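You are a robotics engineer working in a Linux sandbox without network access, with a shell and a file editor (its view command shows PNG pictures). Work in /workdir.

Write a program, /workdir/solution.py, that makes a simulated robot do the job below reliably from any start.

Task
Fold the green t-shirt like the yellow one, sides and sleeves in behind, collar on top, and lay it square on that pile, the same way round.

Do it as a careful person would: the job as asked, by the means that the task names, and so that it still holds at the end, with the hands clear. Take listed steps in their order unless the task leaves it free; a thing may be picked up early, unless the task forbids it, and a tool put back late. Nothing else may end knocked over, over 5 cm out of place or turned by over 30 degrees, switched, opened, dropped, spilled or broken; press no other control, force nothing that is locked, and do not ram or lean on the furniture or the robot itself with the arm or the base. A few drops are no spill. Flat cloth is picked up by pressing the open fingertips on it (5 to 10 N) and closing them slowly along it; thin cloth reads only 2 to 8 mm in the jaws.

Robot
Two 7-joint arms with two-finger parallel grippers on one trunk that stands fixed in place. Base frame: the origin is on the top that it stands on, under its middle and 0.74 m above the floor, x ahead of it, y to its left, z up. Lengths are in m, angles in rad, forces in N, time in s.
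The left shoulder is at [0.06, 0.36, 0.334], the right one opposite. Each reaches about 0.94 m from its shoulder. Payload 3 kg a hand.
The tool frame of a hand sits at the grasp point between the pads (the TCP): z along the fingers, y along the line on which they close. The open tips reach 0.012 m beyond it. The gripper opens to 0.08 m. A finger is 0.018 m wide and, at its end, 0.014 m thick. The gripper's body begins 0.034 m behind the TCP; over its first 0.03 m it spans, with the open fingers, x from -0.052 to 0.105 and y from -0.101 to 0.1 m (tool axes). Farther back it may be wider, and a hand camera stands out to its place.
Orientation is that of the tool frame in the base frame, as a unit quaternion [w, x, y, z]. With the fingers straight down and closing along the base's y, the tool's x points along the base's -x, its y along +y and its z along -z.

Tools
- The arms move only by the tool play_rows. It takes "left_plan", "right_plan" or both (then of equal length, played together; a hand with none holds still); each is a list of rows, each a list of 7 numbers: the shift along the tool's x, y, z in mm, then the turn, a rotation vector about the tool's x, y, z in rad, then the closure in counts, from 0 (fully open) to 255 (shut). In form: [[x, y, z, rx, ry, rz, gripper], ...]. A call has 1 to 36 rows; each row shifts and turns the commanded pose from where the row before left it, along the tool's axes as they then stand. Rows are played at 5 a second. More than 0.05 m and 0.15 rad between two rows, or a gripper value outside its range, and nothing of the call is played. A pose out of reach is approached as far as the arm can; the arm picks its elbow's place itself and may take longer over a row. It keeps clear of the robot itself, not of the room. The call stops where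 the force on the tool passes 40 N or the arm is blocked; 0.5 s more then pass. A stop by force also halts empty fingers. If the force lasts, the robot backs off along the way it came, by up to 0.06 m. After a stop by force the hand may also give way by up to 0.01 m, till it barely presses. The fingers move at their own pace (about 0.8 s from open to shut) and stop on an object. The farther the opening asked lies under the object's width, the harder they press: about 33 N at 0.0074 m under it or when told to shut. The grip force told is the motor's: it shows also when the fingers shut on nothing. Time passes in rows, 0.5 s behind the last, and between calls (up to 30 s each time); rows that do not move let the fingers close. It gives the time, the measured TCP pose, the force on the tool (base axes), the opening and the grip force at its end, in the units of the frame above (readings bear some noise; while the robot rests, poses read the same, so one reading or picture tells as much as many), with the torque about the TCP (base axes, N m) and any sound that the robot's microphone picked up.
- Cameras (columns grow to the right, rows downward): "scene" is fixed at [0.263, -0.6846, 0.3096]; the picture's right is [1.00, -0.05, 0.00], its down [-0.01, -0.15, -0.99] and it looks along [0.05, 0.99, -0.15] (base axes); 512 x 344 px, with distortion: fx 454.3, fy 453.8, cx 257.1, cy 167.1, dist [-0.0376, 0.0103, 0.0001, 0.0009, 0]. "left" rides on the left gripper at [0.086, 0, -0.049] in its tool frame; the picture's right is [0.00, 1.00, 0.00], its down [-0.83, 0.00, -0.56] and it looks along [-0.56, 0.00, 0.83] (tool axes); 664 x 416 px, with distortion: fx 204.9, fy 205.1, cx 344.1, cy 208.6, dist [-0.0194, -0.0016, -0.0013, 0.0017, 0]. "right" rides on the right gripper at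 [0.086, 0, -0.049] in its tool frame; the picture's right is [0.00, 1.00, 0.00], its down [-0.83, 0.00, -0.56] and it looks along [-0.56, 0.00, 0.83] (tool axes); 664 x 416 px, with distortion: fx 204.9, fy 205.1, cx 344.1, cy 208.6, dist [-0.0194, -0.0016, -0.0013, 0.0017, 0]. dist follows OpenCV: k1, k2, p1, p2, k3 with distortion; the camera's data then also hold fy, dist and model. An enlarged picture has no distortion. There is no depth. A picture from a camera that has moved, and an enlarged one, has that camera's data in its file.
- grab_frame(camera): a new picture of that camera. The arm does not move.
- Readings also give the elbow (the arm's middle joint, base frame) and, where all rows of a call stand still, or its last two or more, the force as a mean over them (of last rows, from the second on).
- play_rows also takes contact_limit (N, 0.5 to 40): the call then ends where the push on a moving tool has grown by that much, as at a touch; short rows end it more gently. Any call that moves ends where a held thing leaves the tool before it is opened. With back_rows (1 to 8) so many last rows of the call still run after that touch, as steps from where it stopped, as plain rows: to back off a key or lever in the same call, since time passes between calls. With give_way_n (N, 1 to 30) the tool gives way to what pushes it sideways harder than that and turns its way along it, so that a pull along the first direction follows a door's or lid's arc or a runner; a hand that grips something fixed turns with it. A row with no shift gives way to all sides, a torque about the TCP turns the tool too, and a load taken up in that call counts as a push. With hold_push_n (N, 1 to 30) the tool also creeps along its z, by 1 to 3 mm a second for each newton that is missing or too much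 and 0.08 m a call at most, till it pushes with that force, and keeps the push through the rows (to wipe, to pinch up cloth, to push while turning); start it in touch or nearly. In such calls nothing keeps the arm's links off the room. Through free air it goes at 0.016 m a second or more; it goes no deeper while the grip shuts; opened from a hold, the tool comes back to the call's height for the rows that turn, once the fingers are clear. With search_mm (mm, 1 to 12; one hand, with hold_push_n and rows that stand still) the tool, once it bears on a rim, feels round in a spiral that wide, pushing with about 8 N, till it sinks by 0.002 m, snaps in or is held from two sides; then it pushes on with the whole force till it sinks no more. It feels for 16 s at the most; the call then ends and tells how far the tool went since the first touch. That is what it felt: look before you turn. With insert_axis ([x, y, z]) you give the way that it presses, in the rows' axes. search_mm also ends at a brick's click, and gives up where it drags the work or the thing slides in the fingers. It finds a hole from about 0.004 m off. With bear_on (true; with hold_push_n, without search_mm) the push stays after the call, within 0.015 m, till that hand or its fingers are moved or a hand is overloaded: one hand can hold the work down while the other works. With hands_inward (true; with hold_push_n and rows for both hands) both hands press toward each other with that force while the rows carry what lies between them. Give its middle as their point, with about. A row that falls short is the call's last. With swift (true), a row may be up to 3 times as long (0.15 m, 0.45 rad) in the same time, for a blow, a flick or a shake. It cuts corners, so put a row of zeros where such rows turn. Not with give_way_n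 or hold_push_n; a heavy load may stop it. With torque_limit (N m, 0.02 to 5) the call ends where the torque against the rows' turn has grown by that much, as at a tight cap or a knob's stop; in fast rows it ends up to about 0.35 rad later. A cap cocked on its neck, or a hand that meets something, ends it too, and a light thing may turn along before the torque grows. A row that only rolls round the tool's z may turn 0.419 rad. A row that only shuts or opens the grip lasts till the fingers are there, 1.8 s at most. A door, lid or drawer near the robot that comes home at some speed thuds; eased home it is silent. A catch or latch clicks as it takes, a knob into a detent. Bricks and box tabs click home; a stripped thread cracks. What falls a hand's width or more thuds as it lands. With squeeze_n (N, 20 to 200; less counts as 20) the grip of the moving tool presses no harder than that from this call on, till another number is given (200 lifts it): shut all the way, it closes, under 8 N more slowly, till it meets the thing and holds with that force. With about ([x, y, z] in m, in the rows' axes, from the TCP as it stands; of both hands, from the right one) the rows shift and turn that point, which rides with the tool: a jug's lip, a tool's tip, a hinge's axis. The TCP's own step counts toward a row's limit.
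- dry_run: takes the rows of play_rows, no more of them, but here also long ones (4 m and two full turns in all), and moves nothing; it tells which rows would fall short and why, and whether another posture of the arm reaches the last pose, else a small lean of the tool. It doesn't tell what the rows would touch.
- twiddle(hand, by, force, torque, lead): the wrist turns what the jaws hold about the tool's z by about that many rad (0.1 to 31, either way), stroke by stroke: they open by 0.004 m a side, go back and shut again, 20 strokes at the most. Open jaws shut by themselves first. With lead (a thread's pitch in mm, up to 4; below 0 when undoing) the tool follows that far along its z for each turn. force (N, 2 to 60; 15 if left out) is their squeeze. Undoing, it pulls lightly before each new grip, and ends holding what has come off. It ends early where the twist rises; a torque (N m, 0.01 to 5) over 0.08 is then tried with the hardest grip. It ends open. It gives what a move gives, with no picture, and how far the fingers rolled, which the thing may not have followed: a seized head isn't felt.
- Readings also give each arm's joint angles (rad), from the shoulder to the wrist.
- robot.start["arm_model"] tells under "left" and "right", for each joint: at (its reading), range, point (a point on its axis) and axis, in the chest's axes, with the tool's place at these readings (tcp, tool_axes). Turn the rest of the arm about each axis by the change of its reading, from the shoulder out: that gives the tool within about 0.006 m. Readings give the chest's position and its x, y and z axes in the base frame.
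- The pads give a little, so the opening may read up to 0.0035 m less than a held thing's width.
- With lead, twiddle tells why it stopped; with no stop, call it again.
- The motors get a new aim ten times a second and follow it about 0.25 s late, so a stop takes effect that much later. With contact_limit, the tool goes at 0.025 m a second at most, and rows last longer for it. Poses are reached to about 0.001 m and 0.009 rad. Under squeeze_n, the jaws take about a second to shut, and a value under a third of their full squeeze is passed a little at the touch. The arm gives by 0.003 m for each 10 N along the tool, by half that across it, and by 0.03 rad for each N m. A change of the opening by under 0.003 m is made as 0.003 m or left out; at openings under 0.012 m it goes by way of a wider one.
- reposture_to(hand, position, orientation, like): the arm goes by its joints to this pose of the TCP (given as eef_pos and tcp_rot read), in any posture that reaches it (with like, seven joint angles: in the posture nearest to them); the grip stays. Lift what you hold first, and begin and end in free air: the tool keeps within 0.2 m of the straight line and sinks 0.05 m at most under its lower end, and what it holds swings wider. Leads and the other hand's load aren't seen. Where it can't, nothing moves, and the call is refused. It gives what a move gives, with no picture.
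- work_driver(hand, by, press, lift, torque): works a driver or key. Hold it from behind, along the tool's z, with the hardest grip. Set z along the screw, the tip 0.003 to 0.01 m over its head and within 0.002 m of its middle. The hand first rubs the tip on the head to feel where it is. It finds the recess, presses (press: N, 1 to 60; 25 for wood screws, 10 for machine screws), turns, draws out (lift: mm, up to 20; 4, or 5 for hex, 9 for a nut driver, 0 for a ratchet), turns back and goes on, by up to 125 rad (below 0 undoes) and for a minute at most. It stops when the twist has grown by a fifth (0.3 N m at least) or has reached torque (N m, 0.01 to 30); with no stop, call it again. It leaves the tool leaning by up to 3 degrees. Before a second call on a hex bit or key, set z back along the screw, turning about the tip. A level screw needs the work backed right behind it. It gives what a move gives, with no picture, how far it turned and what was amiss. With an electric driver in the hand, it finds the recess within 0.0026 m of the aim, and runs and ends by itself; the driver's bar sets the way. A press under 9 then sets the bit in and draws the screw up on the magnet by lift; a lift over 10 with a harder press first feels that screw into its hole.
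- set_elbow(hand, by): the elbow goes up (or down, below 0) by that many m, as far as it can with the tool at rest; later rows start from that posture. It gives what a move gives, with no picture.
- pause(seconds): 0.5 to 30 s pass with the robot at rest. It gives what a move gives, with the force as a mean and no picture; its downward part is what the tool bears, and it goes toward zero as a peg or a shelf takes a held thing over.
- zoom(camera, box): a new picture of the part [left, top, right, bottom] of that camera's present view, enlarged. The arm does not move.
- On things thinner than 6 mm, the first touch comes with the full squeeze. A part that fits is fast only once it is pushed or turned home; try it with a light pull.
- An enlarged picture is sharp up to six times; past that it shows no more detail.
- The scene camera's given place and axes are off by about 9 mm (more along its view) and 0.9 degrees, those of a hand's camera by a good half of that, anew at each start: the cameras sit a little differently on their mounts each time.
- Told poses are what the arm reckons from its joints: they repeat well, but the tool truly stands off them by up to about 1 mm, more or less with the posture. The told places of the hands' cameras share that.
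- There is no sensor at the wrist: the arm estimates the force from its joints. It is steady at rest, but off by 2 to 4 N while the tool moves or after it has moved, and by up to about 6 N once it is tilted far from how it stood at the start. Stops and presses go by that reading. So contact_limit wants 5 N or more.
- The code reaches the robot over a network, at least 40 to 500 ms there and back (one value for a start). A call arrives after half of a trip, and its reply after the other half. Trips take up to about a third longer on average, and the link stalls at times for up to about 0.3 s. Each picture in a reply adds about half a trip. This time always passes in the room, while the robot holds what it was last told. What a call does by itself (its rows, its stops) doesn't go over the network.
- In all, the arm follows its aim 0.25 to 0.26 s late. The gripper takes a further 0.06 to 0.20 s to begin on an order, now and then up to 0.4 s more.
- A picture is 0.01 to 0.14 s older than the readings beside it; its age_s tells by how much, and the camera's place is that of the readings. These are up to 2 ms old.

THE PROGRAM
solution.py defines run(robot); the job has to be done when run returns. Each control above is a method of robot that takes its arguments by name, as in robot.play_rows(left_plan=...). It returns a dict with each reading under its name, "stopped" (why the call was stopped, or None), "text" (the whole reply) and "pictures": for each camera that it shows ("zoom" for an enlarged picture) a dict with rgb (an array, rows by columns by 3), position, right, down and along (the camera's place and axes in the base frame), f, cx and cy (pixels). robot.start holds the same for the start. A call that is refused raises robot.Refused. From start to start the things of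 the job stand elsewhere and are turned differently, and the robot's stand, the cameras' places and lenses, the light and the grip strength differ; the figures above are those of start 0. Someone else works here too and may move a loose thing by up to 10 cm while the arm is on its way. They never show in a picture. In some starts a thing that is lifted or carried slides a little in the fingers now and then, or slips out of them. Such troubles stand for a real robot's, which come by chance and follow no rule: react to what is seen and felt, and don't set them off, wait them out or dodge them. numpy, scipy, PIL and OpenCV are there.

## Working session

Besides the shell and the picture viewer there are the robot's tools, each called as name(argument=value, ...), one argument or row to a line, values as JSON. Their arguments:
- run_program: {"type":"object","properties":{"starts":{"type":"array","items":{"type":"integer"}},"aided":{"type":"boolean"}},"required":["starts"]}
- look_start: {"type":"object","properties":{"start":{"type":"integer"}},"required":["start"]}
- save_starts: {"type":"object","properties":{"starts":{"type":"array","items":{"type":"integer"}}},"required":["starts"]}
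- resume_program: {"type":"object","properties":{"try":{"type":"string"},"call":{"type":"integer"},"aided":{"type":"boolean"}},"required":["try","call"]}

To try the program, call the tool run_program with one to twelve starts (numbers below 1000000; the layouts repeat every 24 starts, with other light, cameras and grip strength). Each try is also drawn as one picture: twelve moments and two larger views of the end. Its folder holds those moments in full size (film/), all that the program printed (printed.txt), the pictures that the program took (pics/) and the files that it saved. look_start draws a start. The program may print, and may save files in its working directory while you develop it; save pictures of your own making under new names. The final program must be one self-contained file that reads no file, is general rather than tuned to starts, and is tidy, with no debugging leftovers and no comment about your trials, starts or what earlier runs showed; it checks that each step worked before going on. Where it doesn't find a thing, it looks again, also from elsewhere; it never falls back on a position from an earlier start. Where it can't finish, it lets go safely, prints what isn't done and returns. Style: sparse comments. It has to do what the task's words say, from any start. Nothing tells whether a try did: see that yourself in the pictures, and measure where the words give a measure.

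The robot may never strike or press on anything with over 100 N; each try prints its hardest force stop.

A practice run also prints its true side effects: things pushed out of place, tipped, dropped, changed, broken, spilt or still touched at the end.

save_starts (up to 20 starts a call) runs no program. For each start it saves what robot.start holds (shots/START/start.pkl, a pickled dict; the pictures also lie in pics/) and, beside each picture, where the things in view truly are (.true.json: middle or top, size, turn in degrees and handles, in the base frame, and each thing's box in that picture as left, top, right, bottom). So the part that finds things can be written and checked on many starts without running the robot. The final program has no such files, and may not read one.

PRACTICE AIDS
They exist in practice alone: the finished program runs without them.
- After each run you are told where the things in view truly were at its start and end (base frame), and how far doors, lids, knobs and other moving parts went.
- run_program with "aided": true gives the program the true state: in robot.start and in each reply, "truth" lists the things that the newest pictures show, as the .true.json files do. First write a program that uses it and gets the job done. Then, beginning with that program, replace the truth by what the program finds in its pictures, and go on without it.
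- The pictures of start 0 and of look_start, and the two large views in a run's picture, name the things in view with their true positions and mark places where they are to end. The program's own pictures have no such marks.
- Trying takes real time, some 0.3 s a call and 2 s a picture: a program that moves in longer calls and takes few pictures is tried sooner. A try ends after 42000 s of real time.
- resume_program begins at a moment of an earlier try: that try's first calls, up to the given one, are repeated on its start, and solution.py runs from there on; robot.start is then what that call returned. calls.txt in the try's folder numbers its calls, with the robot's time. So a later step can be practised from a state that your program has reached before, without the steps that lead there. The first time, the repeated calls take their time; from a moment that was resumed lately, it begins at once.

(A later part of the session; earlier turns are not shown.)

```bash
cd /workdir; cat dev/new/b_see.py
```

```text
# ---------------------------------------------------------------- seeing

CELL = 0.002
MAP_ORIGIN = np.array([-0.04, -0.66])
MAP_SHAPE = (360, 720)

# The right half of the flat shirt, in its own frame.
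TOP_LINE = np.array([[0, 0.013], [0.03, 0.011], [0.05, 0], [0.06, 0.012], [0.131, 0.042]])
SIDE_LINE = np.array([[0.157, 0.2], [0.155, 0.415]])
HEM_LINE = np.array([[0.155, 0.415], [0, 0.415]])
SLEEVE_ROOM = np.array([[0.19, 0.045], [0.25, 0.11], [0.245, 0.19], [0.2, 0.25], [0.157, 0.25]])
LENGTH = HEM_LINE[0, 1]
PRINT_BASE, PRINT_SIZE, PRINT_BAND = 0.2, np.array([0.0535, 0.074]), (0.42, 0.8)
PRINT_MIDDLE = 0.17
PRINT_AREA = np.pi / 2 * PRINT_SIZE.prod() * (PRINT_BAND[1] ** 2 - PRINT_BAND[0] ** 2)


def to_table(cells):
    return MAP_ORIGIN + np.asarray(cells) * CELL


def cell_index(xy, origin=MAP_ORIGIN, shape=MAP_SHAPE):
    cells = np.round((np.asarray(xy) - origin) / CELL).astype(int)
    return np.clip(cells[..., 0], 0, shape[0] - 1), np.clip(cells[..., 1], 0, shape[1] - 1)


MAP_POINTS = to_table(np.indices(MAP_SHAPE).transpose(1, 2, 0))


def project(picture, points):
    d = points - picture["position"]
    depth = np.maximum(d @ picture["along"], 1e-3)
    x, y = d @ picture["right"] / depth, d @ picture["down"] / depth
    if "dist" in picture:
        k1, k2, p1, p2, k3 = picture["dist"]
        r2 = np.minimum(x * x + y * y, 6.0)
        k = 1 + r2 * (k1 + r2 * (k2 + r2 * k3))
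        x, y = (x * k + 2 * p1 * x * y + p2 * (r2 + 2 * x * x),
                y * k + p1 * (r2 + 2 * y * y) + 2 * p2 * x * y)
    return np.stack([picture["f"] * x + picture["cx"],
                     picture.get("fy", picture["f"]) * y + picture["cy"]], -1)


def plan_view(picture, height):
    """The picture as a map of the level plane at that height."""
    uv = project(picture, np.dstack([MAP_POINTS, np.full(MAP_SHAPE, height)])).astype(np.float32)
    return cv2.remap(picture["rgb"], uv[..., 0], uv[..., 1], cv2.INTER_LINEAR)


def colours(rgb):
    """Masks of what is green, what is red or yellow, and what is yellow."""
    r, g, b = cv2.GaussianBlur(rgb.astype(np.float32), (0, 0), 0.7).transpose(2, 0, 1)
    warm = (r > 1.4 * b + 6) & (r > 0.9 * g)
    return (g > 1.15 * r + 2) & (g > b + 2), warm, warm & (g > 1.25 * b) & (g > 0.55 * r)


def largest(mask):
    labels, count = ndimage.label(ndimage.binary_closing(mask))
    if not count:
        return mask
    return ndimage.binary_fill_holes(labels == 1 + np.argmax(np.bincount(labels.ravel())[1:]))


def distance_to(mask):
    return CELL * cv2.distanceTransform((~mask).astype(np.uint8), cv2.DIST_L2, 5)


def some(points, count):
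    return points[np.linspace(0, len(points) - 1, min(count, len(points))).astype(int)]


class Shape:
    """A patch on the map, with its outline and that outline's outward normals."""

    def __init__(self, mask):
        self.mask = mask
        self.points = MAP_POINTS[mask]
        self.area = len(self.points) * CELL ** 2
        self.centre = self.points.mean(0)
        self.depth = distance_to(~mask)
        contours = cv2.findContours(mask.astype(np.uint8), cv2.RETR_EXTERNAL, cv2.CHAIN_APPROX_NONE)[0]
        cells = max(contours, key=len)[:, 0, ::-1]
        slope = np.gradient(ndimage.gaussian_filter(mask.astype(np.float32), 2.5))
        self.normals = heading([-s[tuple(cells.T)] for s in slope])
        self.outline = to_table(cells) + 0.5 * CELL * direction(self.normals)

    def farthest(self, xy):
        return self.outline[np.argmax(np.linalg.norm(self.outline - xy, axis=1))]

    def extreme(self, way):
        return self.outline[np.argmax(self.outline @ way)]

    def inward(self, tip):
        return unit(self.points[np.linalg.norm(self.points - tip, axis=1) < 0.06].mean(0) - tip)

    def inside(self, xy, depth, front):
        """The point nearest to xy that lies that deep in the patch and on the table."""
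        room = MAP_POINTS[(self.depth >= min(depth, self.depth.max())) & (MAP_POINTS[..., 0] < front)]
        if not len(room):
            raise Trouble("the cloth is not on the table")
        return room[np.argmin(np.linalg.norm(room - xy, axis=1))]

    def notch(self, tip):
        """How deeply the outline is notched near a tip, as it is at a sleeve but not at the hem."""
        near = self.outline[np.linalg.norm(self.outline - tip, axis=1) < 0.19].astype(np.float32)
        hull = cv2.convexHull(near)
        close = near[np.linalg.norm(near - tip, axis=1) < 0.12]
        return max(cv2.pointPolygonTest(hull, tuple(map(float, p)), True) for p in close)

    def box(self):
        """The middle, the side direction nearest to x, and the size along and across that."""
        corners = cv2.boxPoints(cv2.minAreaRect(self.outline.astype(np.float32)))
        angle = wrap(heading(corners[1] - corners[0]), np.pi / 2)
        for _ in range(3):
            off = wrap(self.normals - angle, np.pi / 2)
            angle += np.mean(off[np.abs(off) < 0.15]) if np.any(np.abs(off) < 0.15) else 0
        frame = Frame([0, 0], angle)
        low, high = np.percentile(frame.local(self.outline), [3, 97], axis=0)
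        return frame.table((low + high) / 2), angle, (high - low)[::-1]


class Shirt(Shape):
    """The green shirt in one picture; its print shows only on the front."""

    def __init__(self, rgb, pile=None):
        green, warm, _ = colours(rgb)
        body = largest(green)
        if body.sum() * CELL ** 2 < 0.008:
            raise Trouble("the green shirt is not in view")
        warm &= body if pile is None else body | (pile.distance(MAP_POINTS) > 0.03) & (distance_to(body) < 0.02)
        super().__init__(largest(body | warm))
        self.print = MAP_POINTS[warm & self.mask]
        self.print_share = len(self.print) * CELL ** 2 / PRINT_AREA


class Pile:
    """The folded shirts: their frame starts in the middle of the collar's edge."""

    def __init__(self, rgb, height):
        mask = largest(colours(rgb)[2])
        if mask.sum() * CELL ** 2 < 0.02:
            raise Trouble("the yellow shirt is not in view")
        shape = Shape(mask)
        self.height = height
        self.centre, angle, size = shape.box()
        if size[1] > size[0]:
            angle, size = angle + np.pi / 2, size[::-1]
        self.length, self.width = size
        # The shoulders slope, so the collar's end fills less of the rectangle.
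        v = Frame(self.centre, angle).local(shape.points)[:, 1]
        if np.sum(v < 0.015 - self.length / 2) > np.sum(v > self.length / 2 - 0.015):
            angle = wrap(angle + np.pi)
        self.frame = Frame(self.centre - direction(angle) * self.length / 2, angle)

    def distance(self, xy):
        beyond = np.abs(self.frame.local(xy) - [0, self.length / 2]) - [self.width / 2, self.length / 2]
        return np.maximum(beyond[..., 0], beyond[..., 1])

    def ground(self, xy):
        return self.height * (self.distance(xy) < 0.025)


def front_edge(rgb):
    """The x at which the table ends: the first straight change of colour right across the map."""
    seen = rgb.any(-1)
    change = np.abs(cv2.Sobel(cv2.GaussianBlur(rgb.astype(np.float32), (0, 0), 1), -1, 0, 1)).sum(-1)
    rows = [i for i in range(MAP_SHAPE[0] - 6) if MAP_POINTS[i, 0, 0] > 0.4 and seen[i + 6].sum() > 100]
    strength = [np.median(change[i, seen[i + 6]]) for i in rows]
    return MAP_POINTS[rows[np.argmax(strength)] if max(strength) > 40 else rows[-1], 0, 0]


def mirrored(half):
    return np.r_[half, half[::-1] * [-1, 1]]


def edge_samples(line):
    """Points along both halves of an edge, with their outward normals."""
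    rows = []
    for a, b in zip(line, line[1:]):
        count = int(np.ceil(np.linalg.norm(b - a) / 0.016))
        for point in a + (b - a) * (np.arange(count)[:, None] + 0.5) / count:
            normal = np.arctan2(b[1] - a[1], a[0] - b[0])
            rows += [[*point, normal], [-point[0], point[1], -normal]]
    return np.array(rows)


class Pattern:
    """The flat shirt's edges, and maps of the distance to its area and to its print."""

    ORIGIN, SHAPE = np.array([-0.36, -0.12]), (360, 330)

    def __init__(self):
        parts = {"top": TOP_LINE, "sides": SIDE_LINE, "hem": HEM_LINE}
        samples = {name: edge_samples(line) for name, line in parts.items()}
        self.edges = np.concatenate(list(samples.values()))
        self.part = np.concatenate([[name] * len(s) for name, s in samples.items()])
        uv = self.ORIGIN + np.indices(self.SHAPE).transpose(1, 2, 0) * CELL
        self.outside = distance_to(self.filled(np.r_[TOP_LINE, SLEEVE_ROOM, HEM_LINE]))
        radius = np.linalg.norm((uv - [0, PRINT_BASE]) / PRINT_SIZE, axis=-1)
        self.off_print = distance_to(
            (radius > PRINT_BAND[0]) & (radius < PRINT_BAND[1]) & (uv[..., 1] < PRINT_BASE))

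    def filled(self, half):
        corners = np.round((mirrored(half) - self.ORIGIN) / CELL)[:, ::-1].astype(np.int32)
        return cv2.fillPoly(np.zeros(self.SHAPE, np.uint8), [corners], 1) > 0

    def read(self, field, uv):
        return field[cell_index(uv, self.ORIGIN, self.SHAPE)]


PATTERN = Pattern()


class Fit:
    """Where the flat shirt's pattern agrees best with the outline and the print."""

    BINS = 16

    def __init__(self, shirt):
        self.shirt = shirt
        self.near_edge = np.empty((self.BINS, *MAP_SHAPE), np.float32)
        for k in range(self.BINS):
            alike = np.abs(wrap(shirt.normals - 2 * np.pi * k / self.BINS)) < 0.5
            mask = np.zeros(MAP_SHAPE, bool)
            mask[cell_index(shirt.outline[alike])] = True
            self.near_edge[k] = np.minimum(distance_to(mask), 1)
        # A pose: where the patch's centre lies in the shirt's frame, and that frame's angle.
        poses = self.grid([0, 0.2, 0], [0.09, 0.108, np.pi], [11, 13, 61])
        scores = self.score(poses, 0.018)
        rivals = []
        for _ in range(6):
            pose = poses[np.argmax(scores)]
            scores[np.all(np.abs(wrap(poses - pose)) < [0.04, 0.04, 0.3], 1)] = -np.inf
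            for span, reach in ((0.018, 0.012), (0.006, 0.009)):
                close = self.grid(pose, [span, span, 5 * span], [7, 7, 7])
                fine = self.score(close, reach)
                pose = close[np.argmax(fine)]
            rivals.append((fine.max(), pose))
        self.quality, pose = max(rivals, key=lambda r: r[0])
        turned = Frame(shirt.centre, pose[2])
        self.frame = Frame(turned.table(-pose[:2]), pose[2])
        support = self.support(pose[None], 0.014)[0]
        self.top, self.sides, self.hem = (support[PATTERN.part == p].mean() for p in ("top", "sides", "hem"))
        self.collar = self.align_to_collar() if shirt.print_share > 0.7 else 0

    def align_to_collar(self):
        """Runs the frame from the collar through the print; tells how well the collar shows."""
        middle = self.shirt.print.mean(0)
        turns, lengths = np.meshgrid(np.linspace(-0.35, 0.35, 71), PRINT_MIDDLE + np.linspace(-0.024, 0.016, 21))
        angles = self.frame.angle + turns.ravel()
        origins = middle - lengths.reshape(-1, 1) * direction(angles)
        offsets = self.shirt.centre - origins
        poses = np.c_[(offsets * direction(angles + np.pi / 2)).sum(1), (offsets * direction(angles)).sum(1), angles]
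        collar = (PATTERN.part == "top") & (np.abs(PATTERN.edges[:, 0]) < 0.08)
        support = self.support(poses, 0.006)[:, collar].mean(1)
        best = np.argmax(support)
        if support[best] > 0.4:
            self.frame = Frame(origins[best], angles[best])
        return support[best]

    @staticmethod
    def grid(middle, spans, counts):
        axes = [np.linspace(m - s, m + s, n) for m, s, n in zip(middle, spans, counts)]
        return np.stack(np.meshgrid(*axes), -1).reshape(-1, 3)

    def support(self, poses, reach):
        across, along = direction(poses[:, 2:] + np.pi / 2), direction(poses[:, 2:])
        uv = PATTERN.edges[:, :2] - poses[:, None, :2]
        xy = self.shirt.centre + uv[..., :1] * across + uv[..., 1:] * along
        bins = np.round((poses[:, 2:] + PATTERN.edges[:, 2]) * self.BINS / (2 * np.pi)).astype(int)
        return np.exp(-np.square(self.near_edge[(bins % self.BINS, *cell_index(xy))] / reach))

    def stray(self, poses, points, field, reach):
        axes = np.stack([direction(poses[:, 2] + np.pi / 2), direction(poses[:, 2])], -1)
        uv = poses[:, None, :2] + (points - self.shirt.centre) @ axes
        return np.minimum(PATTERN.read(field, uv) / reach, 1).mean(1)

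    def score(self, poses, reach):
        score = (self.support(poses, reach).mean(1)
                 - 1.5 * self.stray(poses, some(self.shirt.outline, 70), PATTERN.outside, 0.02 + reach))
        if self.shirt.print_share > 0.2:
            score += min(self.shirt.print_share, 1) * (
                0.4 - 1.2 * self.stray(poses, some(self.shirt.print, 30), PATTERN.off_print, 0.01 + reach))
        return score

    def span(self, v):
        """The least and greatest u that the cloth covers about v."""
        uv = self.frame.local(self.shirt.points)
        u = uv[np.abs(uv[:, 1] - v) < 0.008, 0]
        return np.percentile(u, [0.5, 99.5]) + [-0.001, 0.001] if len(u) else np.zeros(2)

    def spans(self):
        """Places down the shirt, and how far the cloth reaches to either side at each."""
        stations = np.linspace(0.08, max(self.ends(0)[1] - 0.05, 0.2), 8)
        return stations, np.array([self.span(v) for v in stations]) * [-1, 1]

    def ends(self, u):
        """The least and greatest v that the cloth covers about u."""
        uv = self.frame.local(self.shirt.points)
        v = uv[np.abs(uv[:, 0] - u) < 0.008, 1]
        return np.percentile(v, [0.3, 99.7]) if len(v) else np.zeros(2)
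```

```bash
cd /workdir; sed -n 1,420p dev/new/c_job.py
```

```text
# ---------------------------------------------------------------- moves

LOOK_X, LOOK_HEIGHT = 0.35, 0.55
HUB_X = 0.42
PRESS = 7.5
FINGER_TIP = 0.011
# From above, a folded shirt's outline lies this far under its top.
RIM_DEPTH = 0.011
PINCH_LEANS = (0, 0.12, -0.12, 0.25, -0.25, 0.42, -0.38)
SHOULDER = np.array([0.06, 0.36])
OUTWARD = np.array([1.0, 0.0])

# Where to pinch, the direction in which the jaws close, and how far that direction may be off.
Grip = namedtuple("Grip", "xy closing slack")


def overhead(xy, height, yaw=0.0):
    """The state in which the hand's camera looks straight down on xy."""
    wanted = state((0, 0), 0, yaw, CAMERA_TILT * direction(yaw), FULL_OPEN)
    wanted[PLACE] = np.r_[xy, height] - rotation(wanted).apply(CAMERA_AT)[0]
    return wanted


def parked(hand):
    return state((0.46, 0.49 * SIDE[hand]), 0.33, -0.4 * SIDE[hand], (0.25, 0))


def reaching(hand, xy):
    """The lean that eases the arm: away from its shoulder when near it, toward it when far."""
    out = xy - SHOULDER * [1, SIDE[hand]]
    return unit(out) * np.interp(np.linalg.norm(out), [0.2, 0.35, 0.55, 0.72, 0.9], [0.7, 0.4, 0.1, 0, -0.65])


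def yaws_for(hand, grip, turn):
    """Costs and yaws that suit a grip which is then turned by that much."""
    middle = -1.45 * SIDE[hand] - turn / 2
    for off in sorted({0, grip.slack, -grip.slack}):
        yaw = middle + wrap(grip.closing + off - np.pi / 2 - middle, np.pi)
        for choice in (yaw, yaw - np.copysign(np.pi, yaw - middle)):
            if abs(choice - middle) + abs(turn) / 2 < 3.1:
                yield 3 * abs(off) + max(0, abs(choice - middle) - 1.7), choice


def approach(grips, yaws, opening, height, others=()):
    """Three steps that bring the open fingertips just over their grips."""
    def touching(hand, z):
        axis = direction(yaws[hand])
        return np.array([state(grips[hand].xy + axis * np.tan(lean) * (height - 0.004), z, yaws[hand],
                               lean * axis, opening) for lean in PINCH_LEANS])

    def waiting(hand):
        x, y = grips[hand].xy
        return leaning(state((max(x, 0.33), y + 0.1 * SIDE[hand]), 0.24, yaws[hand], (0, 0), opening))

    return [step({**{h: waiting(h) for h in grips}, **{h: parked(h) for h in others}}, FAST),
            step({h: touching(h, height + 0.05) for h in grips}, FAST),
            step({h: touching(h, height) for h in grips})]


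class Bar:
    """Both hands as the ends of a rigid bar; at turn 0 it lies along y, the left hand at +y."""

    def __init__(self, places, yaws):
        left, right = (places[h][:2] for h in HANDS)
        self.centre, self.half = (left + right) / 2, np.linalg.norm(left - right) / 2
        self.turn = wrap(heading(left - right) - np.pi / 2)
        self.yaws = {h: yaws[h] - self.turn for h in HANDS}

    def at(self, centre, z, turn=0.0, lean=(0, 0), pace=STEADY, half=None, play=1.0):
        reach = (half or self.half) * direction(turn + np.pi / 2)
        ends = {h: centre + SIDE[h] * reach for h in HANDS}
        return step({h: leaning(state(xy, z, self.yaws[h] + turn, reaching(h, xy) if lean is None else lean, 0), play)
                     for h, xy in ends.items()}, pace)

    def lift(self, hub, z, turn=0.0, pace=STEADY):
        """Up from the table and round to hang over the hub."""
        return [self.at(0.75 * self.centre + 0.25 * hub, 0.12, self.turn, pace=pace),
                self.at(hub + [0.02, 0], 0.75 * z, 0.6 * self.turn + 0.4 * turn, pace=pace),
                self.at(hub, z, turn)]

    def lay(self, end, low, way, length, room, half=None):
        """Down a slope as long as the cloth, so that it is drawn flat behind the hands."""
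        start = end - room * way
        lean = 0.3 * OUTWARD
        return [self.at(start, length + 0.015, lean=lean), step({}, rows=2),
                self.at(start, min(room, length), lean=lean),
                self.at(end - 0.5 * room * way, 0.5 * room + 0.3 * low, lean=lean, pace=0.2),
                self.at(end - 0.04 * way, low + 0.02, lean=lean, pace=0.18, half=half, play=0.8),
                self.at(end, low, lean=lean, pace=GENTLE, half=half, play=0.8)]


# ---------------------------------------------------------------- the job

TIME_LIMIT = 600
# Half the width of the folded strip at the shoulders and at the hem, and where it is folded across.
SHOULDER_V, SHOULDER_HALF, HEM_HALF, CROSS_V = 0.045, 0.078, 0.088, 0.222


class Job:
    def __init__(self, robot):
        self.robot = robot
        self.hands = Hands(robot)
        self.pile = None
        self.camera_error = np.zeros(3)
        self.front = None
        self.sides_folded = 0
        self.ends_held = []
        self.misses = 0

    @property
    def middle(self):
        """The y about which there is room to work beside the pile."""
        return min(0.0, self.pile.centre[1] - self.pile.width / 2 - 0.3)

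    @property
    def hub(self):
        return np.array([HUB_X, self.middle])

    # ---- moving

    def go(self, steps):
        """Plays settled steps and checks that nothing was met or lost."""
        holding = [h for h in HANDS if self.hands.holds(h)]
        arrived = self.hands.play(steps)
        if not all(self.hands.holds(h) for h in holding):
            raise Trouble("the cloth slipped out of the fingers")
        if not arrived:
            raise Trouble("a move was cut short")

    def move(self, *options):
        self.go(self.hands.plan(options)[1])

    def go_to(self, goals):
        """Takes empty hands to their goals, up and out of each other's way."""
        def rising(hand, share, out):
            now, goal = self.hands.state(hand), goals[hand]
            xy = now[:2] + share * (goal[:2] - now[:2]) + [0, out * SIDE[hand]]
            return leaning(state((max(xy[0], 0.36), xy[1]), max(now[2], 0.2), now[YAW] + share * (goal[YAW] - now[YAW]),
                                 (0, 0), goal[OPENING]))

        goals = {h: goal for h, goal in goals.items() if np.abs(self.hands.state(h) - goal)[:6].max() > 0.02}
        if not goals:
            return
        options = [(0, [step(goals, FAST), step({})])]
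        options += [(1, [step({h: rising(h, share, out) for h in goals}, FAST), step(goals, FAST)])
                    for share in (0, 0.4) for out in (0.05, 0.2)]
        try:
            self.go([s for s in self.hands.plan(options)[1] if len(s) > 2])
        except Trouble:
            if any(self.hands.holds(h) for h in HANDS):
                raise
            for hand in sorted(goals, key=lambda h: -abs(goals[h][1])):
                self.hands.straighten(hand, goals[hand])
        for hand, goal in goals.items():
            if self.hands.twist(hand) > 0.5:
                self.hands.straighten(hand, goal)

    def press(self, hands, rows):
        """Lets the fingertips sink until they press lightly; tells whether they do."""
        for count in (rows, 4, 4, 4):
            self.hands.play([step({h: state() for h in hands}, rows=count)], hold_push_n=PRESS)
            if all(self.hands.reading[h + "_ft_force"][2] > 0.55 * PRESS for h in hands):
                return True
        return False

    def pinch(self, hands, height):
        """Presses the open fingertips on the cloth and closes them slowly along it."""
        arms = self.hands
        self.press(hands, 7 if height > 0.024 else 4)
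        for _ in range(3):
            arms.opening.update({h: arms.width(h) for h in hands})
            rows = int(np.ceil((max(arms.width(h) for h in hands) - 0.016) / 0.006))
            slowly = [step({h: state(opening=0.014) for h in hands}, rows=rows)] if rows > 0 else []
            arms.play(slowly + [step({h: state(opening=0) for h in hands})], hold_push_n=PRESS)
            if not arms.reading["stopped"]:
                break
        self.misses = 0 if all(arms.holds(h) for h in hands) else self.misses + 1
        if self.misses:
            raise Trouble("a pinch caught no cloth")

    def let_go(self, hands=HANDS, away=(0.015, 0), opening=0.022):
        self.hands.play([step({h: state(opening=opening) for h in hands}),
                         step({h: state(self.hands.place(h)[:2] + away, self.hands.place(h)[2] + 0.05)
                               for h in hands}, GENTLE)])

    def put_down(self):
        """Lowers whatever is still held onto the table and lets go of it."""
        arms = self.hands
        holding = [h for h in HANDS if arms.holds(h)]
        if any(arms.place(h)[2] > 0.12 for h in holding):
            shift = self.hub - [0.04, 0] - np.mean([arms.place(h)[:2] for h in holding], 0)
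            goals = {h: leaning(state(arms.place(h)[:2] + shift, 0.08, lean=(0, 0))) for h in holding}
            aside = {h: parked(h) for h in HANDS if h not in holding}
            try:
                arms.play(arms.plan([(0, [step(aside), step(goals)])])[1])
            except Trouble:
                pass
        low = [h for h in HANDS if h in holding or arms.place(h)[2] < 0.12]
        if low:
            self.let_go(low, opening=0.03)

    def held_bar(self):
        return Bar({h: self.hands.place(h) for h in HANDS}, {h: self.hands.state(h)[YAW] for h in HANDS})

    def pick_up(self, pairs, routes, opening=0.04, height=0.02, spare=0.0):
        """Pinches one of the (cost, left grip, right grip) pairs; gives the bar and its route."""
        options, bars = [], []
        for cost, *pair in pairs:
            grips = dict(zip(HANDS, pair))
            turn = -wrap(heading(pair[0].xy - pair[1].xy) - np.pi / 2)
            if abs(turn) > 2.3:
                continue
            for (a, left), (b, right) in itertools.product(*(yaws_for(h, grips[h], turn) for h in HANDS)):
                yaws = {"left": left, "right": right}
                bar = Bar({h: grips[h].xy for h in HANDS}, yaws)
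                bar.half += spare
                for extra, steps in routes(bar):
                    options.append((cost + a + b + extra, approach(grips, yaws, opening, height) + steps))
                    bars.append(bar)
        index, steps = self.hands.plan(options)
        self.go(steps[:3])
        self.pinch(HANDS, height)
        return bars[index], steps[3:]

    # ---- looking

    def picture(self, hand, xy, height=LOOK_HEIGHT, yaw=0.0, wide=False):
        goals = {hand: overhead(xy, height, yaw)}
        if not self.hands.holds(OTHER[hand]):
            goals[OTHER[hand]] = parked(OTHER[hand])
        self.go_to(goals)
        if wide:
            picture = self.robot.grab_frame(camera=hand)["pictures"][hand]
        else:
            lens = self.robot.start["pictures"][hand]
            box = np.array([lens["cx"], lens["cy"]] * 2) + lens["f"] * np.array([-0.75, -0.53, 0.75, 0.41])
            picture = self.robot.zoom(camera=hand, box=[int(b) for b in box])["pictures"]["zoom"]
        return {**picture, "position": np.array(picture["position"]) - self.camera_error * (hand == "left")}

    def search(self, find, height, hand="left"):
        """Looks all over the table until that thing is found; gives it and the picture."""
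        for y in (0, 0.3, -0.25):
            picture = self.picture(hand, (LOOK_X, y * SIDE[hand]), wide=True)
            try:
                return find(plan_view(picture, height)), picture
            except Trouble as trouble:
                missing = trouble
        raise missing

    def look(self, hand="left"):
        try:
            shirt = Shirt(plan_view(self.picture(hand, (LOOK_X, self.middle)), 0.005), self.pile)
            if np.abs(shirt.outline[:, 1] - self.middle).max() < 0.39:
                return shirt
        except Trouble:
            pass
        shirt = self.search(lambda rgb: Shirt(rgb, self.pile), 0.005, hand)[0]
        return Shirt(plan_view(self.picture(hand, (LOOK_X, shirt.centre[1])), 0.005), self.pile)

    def see_pile(self, xy, height, yaw=0.0):
        picture = self.picture("left", xy, LOOK_HEIGHT + height, yaw)
        return Pile(plan_view(picture, height - RIM_DEPTH), height)

    def find_pile(self):
        """Finds the pile and feels its height; several views of it tell the camera's error."""
        self.camera_error = np.zeros(3)
        guess = 0.04
        far, wide = self.search(lambda rgb: Pile(rgb, guess), guess - RIM_DEPTH)
        first, second = (self.see_pile(far.centre, guess, yaw) for yaw in (-np.pi / 4, np.pi / 4))
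        dx, dy = second.centre - first.centre
        error = np.array([dy, -dx]) / np.sqrt(2)
        centre = (first.centre + second.centre) / 2 - error / np.sqrt(2)
        slant = centre - wide["position"][:2]
        seen = guess + (far.centre - error - centre) @ slant / max(slant @ slant, 0.04) * (LOOK_HEIGHT - guess)
        if abs(seen - guess) > 0.05 or np.linalg.norm(error) > 0.03:
            raise Trouble("the pile did not stay where it was")
        spot = centre + [0.05, 0]
        above = state(spot, seen + 0.06, 0, reaching("left", spot), 0.03)
        self.go_to({"left": above})
        self.press(["left"], 12)
        height = self.hands.place("left")[2] - FINGER_TIP
        self.go([step({"left": above})])
        if abs(height - seen) > 0.035:
            raise Trouble("the pile is not where it was seen")
        self.camera_error = np.r_[error, seen - height]
        self.front = front_edge(plan_view({**wide, "position": wide["position"] - self.camera_error}, 0))
        second.height, second.frame.origin = height, second.frame.origin + centre - second.centre
        second.centre = centre
        self.pile, self.hands.ground = second, second.ground

    def front_faces_robot(self, bar, guess):
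        """Whether the shirt that hangs from the bar has its print toward the robot."""
        picture = self.robot.grab_frame(camera="scene")["pictures"]["scene"]
        s, z = np.meshgrid(np.arange(-0.16, 0.16, CELL), np.arange(0.06, 0.38, CELL))
        plane = np.dstack([bar.centre + s[..., None] * direction(bar.turn + np.pi / 2), z])
        uv = project(picture, plane).astype(np.float32)
        green, warm, _ = colours(cv2.remap(picture["rgb"], uv[..., 0], uv[..., 1], cv2.INTER_LINEAR))
        cloth = largest(green)
        from_behind = (picture["position"][:2] - bar.centre) @ direction(bar.turn) < 0
        if np.sum(warm & cloth) * CELL ** 2 > 0.25 * PRINT_AREA:
            return from_behind
        return not from_behind if cloth.mean() > 0.6 else guess

    # ---- opening the shirt out

    def tip_grip(self, shirt, tip, depth=0.035):
        inward = shirt.inward(tip)
        xy = shirt.inside(tip + (depth + 0.008 * self.misses) * inward, 0.014, self.front - 0.03)
        return Grip(xy, heading(inward), 0.7)

    def trail(self, hands, grip, opening, height):
        """Hangs the shirt from one grip and trails it along the table; the hand keeps hold."""
        options, takers = [], []
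        for hand in hands:
            side = SIDE[hand]
            for cost, yaw in yaws_for(hand, grip, 0):
                def at(y, z, pace):
                    return step({hand: leaning(state((0.38, self.middle + side * y), z, -0.5 * side, (0, 0), 0))}, pace)

                up = state(0.8 * grip.xy + 0.2 * self.hub, 0.15, yaw, (0, 0), 0)
                options.append((cost, approach({hand: grip}, {hand: yaw}, opening, height, [OTHER[hand]]) + [
                    step({hand: leaning(up)}), at(-0.12, 0.5, 0.3), at(-0.23, 0.51, STEADY), step({}, rows=2),
                    at(0.02, 0.26, 0.28), at(0.26, 0.05, 0.28)]))
                takers.append(hand)
        index, steps = self.hands.plan(options)
        self.go(steps[:3])
        self.pinch([takers[index]], height)
        self.go(steps[3:])
        return takers[index]

    def draw_out(self, shirt):
        """Takes the farthest tip, time and again, until a sleeve and the opposite hem corner are held."""
        print("drawing the shirt out by its tips")
        tip = shirt.farthest(shirt.centre)
        hand = self.trail(HANDS, self.tip_grip(shirt, tip), 0.06, 0.045)
        held_notch = shirt.notch(tip)
        for enough in (0.44, 0.425, 0.39, 0):
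            shirt = self.look(OTHER[hand])
            held = self.hands.place(hand)[:2]
            tip = shirt.farthest(held)
            grip = self.tip_grip(shirt, tip)
            if np.linalg.norm(tip - held) > enough:
                break
            self.let_go([hand], opening=0.04)
            hand = self.trail([OTHER[hand]], grip, 0.045, 0.03)
            held_notch = shirt.notch(tip)
        free = OTHER[hand]
        options = [(cost, approach({free: grip}, {free: yaw}, 0.045, 0.03)) for cost, yaw in yaws_for(free, grip, 0)]
        self.move(*options)
        self.pinch([free], 0.03)
        return {hand: held_notch, free: shirt.notch(tip)}

    def open_diagonally(self, notches):
        """Lays the held diagonal out; gives the shirt and the direction from its collar to its hem."""
        bar = self.held_bar()
        bar.half -= 0.006
        end = np.array([self.front - 0.055, self.middle])
        steps = self.hands.plan([(20 * (0.29 - room), bar.lift(self.hub, 0.36) + bar.lay(end, 0.035, OUTWARD, 0.31, room))
                                 for room in (0.29, 0.26, 0.23, 0.19)])[1]
        self.go(steps[:3])
        self.shake()
        self.go(steps[3:])
        self.let_go(opening=0.04)
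        shirt = self.look()
        fit = Fit(shirt)
        if fit.quality > 0.5:
            return shirt, fit.frame.angle
        sleeve = max(HANDS, key=lambda h: notches[h] + shirt.notch(shirt.extreme([0.3, SIDE[h]])))
        return shirt, -0.63 * SIDE[sleeve]

    def shake(self):
        now = {h: self.hands.place(h) for h in HANDS}
        self.go([step({h: state(p[:2] + [dx, 0], p[2] + dz) for h, p in now.items()}, 0.6)
                 for dx, dz in ((0.04, 0.03), (-0.04, -0.01), (0.04, 0.03), (-0.04, -0.01), (0, 0))])

    def hang_open(self, grips, height, z, widest):
        """Hangs the shirt from two grips and draws them apart until the cloth is taut."""
        sight = heading(np.array(self.robot.start["pictures"]["scene"]["position"][:2]) - self.hub)
        turn = np.clip(0.4 * wrap(sight, np.pi), -0.5, 0.5)
        bar, steps = self.pick_up([(0, *grips), (0, *grips[::-1])],
                                  lambda bar: [(0.5 * abs(bar.turn), bar.lift(self.hub, z, turn))], height=height)
        self.go(steps)
        apart = min(0.07, widest - bar.half) * direction(turn + np.pi / 2)
        if widest > bar.half + 0.004:
            self.hands.play([step({h: state(self.hands.place(h)[:2] + SIDE[h] * apart) for h in HANDS})],
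                            contact_limit=5)
        held = self.held_bar()
        held.half -= 0.006
        return held, bar

    def lay_inward(self, bar, length):
        self.move(*[(40 * out + 15 * low, bar.lay(np.array([self.front + 0.01 - length + out, self.middle]), low, -OUTWARD,
                                                  length, length + 0.01, min(bar.half, 0.14)))
                    for out in (0, 0.02, 0.045, 0.08) for low in (0.035, 0.06, 0.1)])
        self.let_go(away=(0.01, 0))

    def hold_top(self, shirt, angle):
        """Hangs the shirt by its sleeves or shoulders, and lays it with the hem away from the robot."""
        print("hanging the shirt by its top")
        frame = Frame([0, 0], angle)
        grips = [self.tip_grip(shirt, shirt.extreme(frame.table([side, -0.9]))) for side in (1, -1)]
        if np.linalg.norm(grips[0].xy - grips[1].xy) < 0.16:
            raise OutOfReach("the top of the shirt is not spread")
        bar = self.hang_open(grips, 0.028, 0.42, 0.22)[0]
        self.ends_held.append("top")
        self.lay_inward(bar, 0.36)

    def hold_hem(self, shirt, angle):
        """Hangs the shirt by its hem and lays it face up."""
        print("hanging the shirt by its hem")
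        frame = Frame([0, 0], angle)
        corners = [shirt.extreme(frame.table([side, 1])) - frame.table([0.021 * side, 0.032]) for side in (1, -1)]
        grips = [Grip(shirt.inside(xy, 0.016 + 0.004 * self.misses, self.front - 0.025), angle, 0.6) for xy in corners]
        if np.linalg.norm(grips[0].xy - grips[1].xy) < 0.16:
            raise OutOfReach("the hem of the shirt is not spread")
        bar, before = self.hang_open(grips, 0.022, 0.44, 0.15)
        self.ends_held.append("hem")
        guess = (shirt.print_share > 0.25) == (frame.along @ direction(before.turn) > 0)
```

```bash
cd /workdir; sed -n 420,900p dev/new/c_job.py; cat dev/new/z_dbg.py
```

```text
        guess = (shirt.print_share > 0.25) == (frame.along @ direction(before.turn) > 0)
        if self.front_faces_robot(bar, guess):
            end = np.array([self.front - 0.022, self.middle])
            self.move(*[(30 * (0.375 - room), bar.lay(end, 0.024, OUTWARD, 0.385, room))
                        for room in (0.375, 0.36, 0.345, 0.325, 0.3)])
            self.let_go()
        else:
            self.lay_inward(bar, 0.38)

    def open_out(self, shirt, fit):
        """One more step toward a flat shirt: hanging it by one end lets the other fall open."""
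        self.sides_folded = 0
        last = self.ends_held[-1] if self.ends_held else None
        merits = {self.hold_hem: fit.hem + 0.5 * fit.sides + 0.3 * (last == "top"),
                  self.hold_top: fit.top + 0.25 + 0.3 * (last == "hem")}
        if shirt.area > 0.07 and len(self.ends_held) < 6:
            for hold in sorted(merits, key=merits.get, reverse=True):
                if merits[hold] > 0.7:
                    try:
                        return hold(shirt, fit.frame.angle)
                    except OutOfReach as trouble:
                        if any(self.hands.holds(h) for h in HANDS):
                            raise
                        print(trouble)
        self.ends_held = []
        self.hold_top(*self.open_diagonally(self.draw_out(shirt)))

    # ---- folding

    def lies_straight(self, fit):
        """Whether the shirt lies face up, its collar and its full length showing, folded as it should be."""
        if fit.collar < 0.45 or min(fit.ends(u)[1] for u in (-0.04, 0, 0.04)) < LENGTH - 0.07:
            return False
        spans = fit.spans()[1]
        opened = spans.min(0) > 0.115
        folded = (spans[:5].min(0) > 0.055) & (spans.max(0) < 0.125) & (np.ptp(spans, axis=0) < 0.05)
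        return opened.sum() == 2 - self.sides_folded and folded.sum() >= self.sides_folded

    def line_grips(self, fit, shoulder_u, hem_u, way):
        """Left and right grips on a fold line, as seen in the direction of that way."""
        ends = fit.frame.table([[shoulder_u, SHOULDER_V], [hem_u, fit.ends(hem_u)[1] - 0.03]])
        line = np.linspace(*ends, 100)
        line = line[line[:, 0] < self.front - 0.014]
        closing = heading(ends[1] - ends[0]) + np.pi / 2
        if len(line) < 80:
            raise OutOfReach("the fold line is not on the table")
        return [Grip(xy, closing, 0) for xy in sorted(line[[0, -1]], key=lambda p: -p @ [-way[1], way[0]])]

    def fold_first_side(self, fit):
        """Lifts the shirt along one fold line and lays it down over that side."""
        print("folding the first side behind")
        low, high = fit.span(0.31)
        hem_middle = (low + high) / 2 if high - low > 0.28 else 0
        pairs = [(0, *self.line_grips(fit, side * SHOULDER_HALF, hem_middle + side * HEM_HALF, side * fit.frame.across))
                 for side in (1, -1)]
        end = np.array([self.front - 0.04, self.middle])
        self.go(self.pick_up(pairs, lambda bar: [
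            (30 * (0.3 - room), bar.lift(self.hub, 0.37) + bar.lay(end, 0.026, OUTWARD, 0.325, room))
            for room in (0.3, 0.275, 0.25)], spare=0.004)[1])
        self.let_go()
        self.sides_folded = 1

    def fold_second_side(self, fit):
        """Lifts the other fold line over the first and brings it back, so that its side falls under."""
        print("folding the second side behind")
        stations, spans = fit.spans()
        side = 1 if spans[:, 1].mean() < spans[:, 0].mean() else -1
        edge = np.polyval(np.polyfit(stations, spans[:, max(side, 0)], 1), [SHOULDER_V, LENGTH - 0.03])
        way = side * fit.frame.across
        pair = self.line_grips(fit, side * (edge[0] - 3 * SHOULDER_HALF) / 2, side * (edge[1] - 2 * HEM_HALF), way)

        def route(bar):
            def at(out, z, pace):
                return bar.at(bar.centre + out * direction(bar.turn), z, bar.turn, -0.1 * way, pace, play=0.6)

            return [(0, [at(0.06, 0.1, 0.15), at(0.16, 0.175, 0.15), step({}, rows=2),
                         at(0.095, 0.12, GENTLE), at(0.03, 0.045, GENTLE), at(0.008, 0.028, 0.1)])]

        self.go(self.pick_up([(0, *pair)], route, height=0.022, spare=0.003)[1])
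        self.let_go(away=(0, 0))
        self.sides_folded = 2

    def fold_onto_pile(self, fit):
        """Lifts the strip across its middle and lays it on the pile, the collar's half on top."""
        print("folding the shirt across and onto the pile")
        low, high = fit.span(CROSS_V)
        pair = [Grip(fit.frame.table([u, CROSS_V]), fit.frame.angle, 0) for u in (high - 0.019, low + 0.019)]
        pile = self.pile
        way, turn = pile.frame.along, pile.frame.angle
        end = pile.frame.table([0, pile.length - 0.02])

        def route(bar):
            for room, nearer in itertools.product((0.18, 0.16), (0, 0.007, 0.014)):
                def at(back, up, pace=GENTLE):
                    return bar.at(end - back * way - [0, nearer], pile.height + up, turn, None, pace, play=0.6)

                lift = bar.lift(np.array([HUB_X - 0.02, self.middle + 0.06]), 0.32, pace=0.15)
                yield 100 * (0.18 - room) + 200 * nearer, lift + [
                    at(0.07, 0.28, STEADY), at(room, 0.26, 0.15), step({}, rows=2),
                    at(room - 0.005, 0.218), at(0.085, 0.135), at(0, 0.033 + nearer)]

        self.go(self.pick_up([(0, *pair)], route, 0.05, 0.026, spare=0.002)[1])
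        self.let_go(away=0.02 * way, opening=0.03)

    def faults(self):
        """What is wrong with the shirt as it lies on the pile."""
        pile = self.pile
        picture = self.picture("left", pile.centre, LOOK_HEIGHT + pile.height)
        shirt = Shirt(plan_view(picture, pile.height + 0.012))
        low, high = np.percentile(pile.frame.local(shirt.outline), [1, 99], axis=0)
        edges = np.r_[low - [-pile.width / 2, 0], high - [pile.width / 2, pile.length]]
        print("edges off the pile's by", np.round(edges, 3), "size", np.round(high - low, 3))
        return ["it is not square on the pile"] * bool(np.abs(edges).max() > 0.025)

    def advance(self):
        """Does the next step; tells whether the shirt is on the pile."""
        if self.pile is None:
            self.find_pile()
        if self.sides_folded == 2:
            self.pile = self.see_pile(self.pile.centre, self.pile.height)
            self.hands.ground = self.pile.ground
        shirt = self.look()
        fit = Fit(shirt)
        if not self.lies_straight(fit):
            self.open_out(shirt, fit)
        elif self.sides_folded == 0:
            self.fold_first_side(fit)
        elif self.sides_folded == 1:
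            self.fold_second_side(fit)
        else:
            self.fold_onto_pile(fit)
            return True
        return False


def run(robot):
    job = Job(robot)
    undone = ["the shirt is not folded and not on the pile"]
    setbacks = 0
    while job.hands.reading["time"] < TIME_LIMIT and setbacks < 12:
        try:
            if job.advance():
                undone = job.faults()
                break
        except (Trouble, robot.Refused) as trouble:
            print("setback:", trouble)
            setbacks += 1
            job.put_down()
    job.go_to({h: parked(h) for h in HANDS})
    print("not done: " + "; ".join(undone) if undone else "done: the shirt lies folded on the pile")


# ---- development only
import os, pickle, time, builtins
np.set_printoptions(precision=3, suppress=True, linewidth=250)
try: START = int(os.getcwd().split('start')[-1].split('_')[0])
except ValueError: START = 0
_T0 = time.time(); _N = [0]
def log(*a): builtins.print(*a, file=open('log.txt', 'a'), flush=True)
def print(*a): builtins.print(*a); log('>>', *a)
class Spy:
    def __init__(s, robot):
        s._r = robot; s.start = dict(robot.start); s.Refused = robot.Refused
        if 'arm_model' not in s.start or 'scene' not in s.start.get('pictures', {}):
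            d = pickle.load(open(f'/workdir/shots/{START % 24}/start.pkl', 'rb')); s.start['arm_model'] = d['arm_model']; s.start['pictures'] = d['pictures']
    def __getattr__(s, name):
        def call(**kw):
            r = getattr(s._r, name)(**kw)
            if name in ('zoom', 'grab_frame'):
                _N[0] += 1; tr = [t for t in r.get('truth') or [] if 'green' in t['name']]
                kind = 'top' if name == 'zoom' else 'scene' if kw['camera'] == 'scene' else 'wide'
                pickle.dump((next(iter(r['pictures'].values())), tr[0] if tr else None), open(f'p{_N[0]:02d}_{kind}.pkl', 'wb'))
                log('pic', _N[0], kind, tr and {k: tr[0].get(k) for k in ('own_corners', 'neck', 'lies_open')})
            else:
                hs = [h for h in HANDS if h + '_plan' in kw or kw.get('hand') == h]
                log(f"  t={r['time']:.1f} real={time.time()-_T0:.0f}", name[:4], 'n=%d' % max([len(v) for k, v in kw.items() if k.endswith('plan')] + [0]), *[k[:4] for k in kw if k in ('hold_push_n', 'contact_limit')],
                    *[f"{h[0]}:{np.array(r[h+'_eef_pos'])} w={r[h+'_grip_width']:.4f} F={np.round(r[h+'_ft_force'],1)} q={np.round(r[h+'_joint angles'],1)}" for h in hs])
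                x = [l for l in r['text'].split('\n') if l and not l.startswith(('left_', 'right_', 'left joints', 'right joints', 'chest', 'time')) and (r['stopped'] or not l.startswith('stops so far'))]
                if x: log('    !!', x)
            return r
        return call
_plan = Hands.plan
def plan(s, options, **kw):
    t = time.process_time(); s._best = []
    try: out = _plan(s, options, **kw)
    finally: log('  plan', len(options), 'options cpu %.1f' % (time.process_time() - t), 'best', ['%.1f' % b for b in s._best])
    log('    chose', out[0], 'base %.1f' % options[out[0]][0], 'leans', *[' '.join(h[0] + '%.1f,%.1f' % tuple(st[h][LEAN]) for h in HANDS if h in st) + ' |' for st in out[1]])
    return out
Hands.plan = plan
_search = Hands.search
_steps = [0]
_legs = Hands.legs
def legs(hand, steps, starts):
    _steps[0] += 0.5
    return _legs(hand, steps, starts)
Hands.legs = staticmethod(legs)
def search(s, *a, **kw):
    _steps[0] = 0; out = _search(s, *a, **kw); s._best.append(out[0] + _steps[0] * (out[1] is None)); return out
Hands.search = search
_fit = Fit.__init__
def fit_init(s, shirt):
    _fit(s, shirt); log('  fit A%.3f p%.2f q%.2f t%.2f s%.2f h%.2f c%.2f' % (shirt.area, shirt.print_share, s.quality, s.top, s.sides, s.hem, s.collar), s.frame.origin, '%.2f' % s.frame.angle, 'len %.3f' % s.ends(0)[1], 'spans', *(s.spans()[1].T * 1000).astype(int))
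Fit.__init__ = fit_init
def _trace(cls, name, show):
    f = getattr(cls, name)
    def g(s, *a, **kw):
        out = f(s, *a, **kw); log('  ' + name, *show(s, a, out)); return out
    setattr(cls, name, g)
_trace(Job, 'find_pile', lambda s, a, o: (s.pile.centre, 'a %.3f h %.3f size %.3f %.3f' % (s.pile.frame.angle, s.pile.height, s.pile.length, s.pile.width), 'err', s.camera_error, 'front %.3f' % s.front))
_trace(Job, 'front_faces_robot', lambda s, a, o: (o, 'guess', a[1], 'half %.3f' % a[0].half))
_trace(Job, 'tip_grip', lambda s, a, o: (a[1], o.xy, 'notch %.3f' % a[0].notch(a[1])))
_trace(Job, 'draw_out', lambda s, a, o: (o,))
_trace(Job, 'open_diagonally', lambda s, a, o: ('%.2f' % o[1], ['%.3f' % o[0].notch(o[0].extreme([0.3, SIDE[h]])) for h in HANDS]))
_shake = Job.shake
def shake(s):
    if START % 2: _shake(s)
    s.robot.grab_frame(camera='scene')
Job.shake = shake
_run = run
def run(robot):
    _run(Spy(robot))
TIME_LIMIT = 300
```

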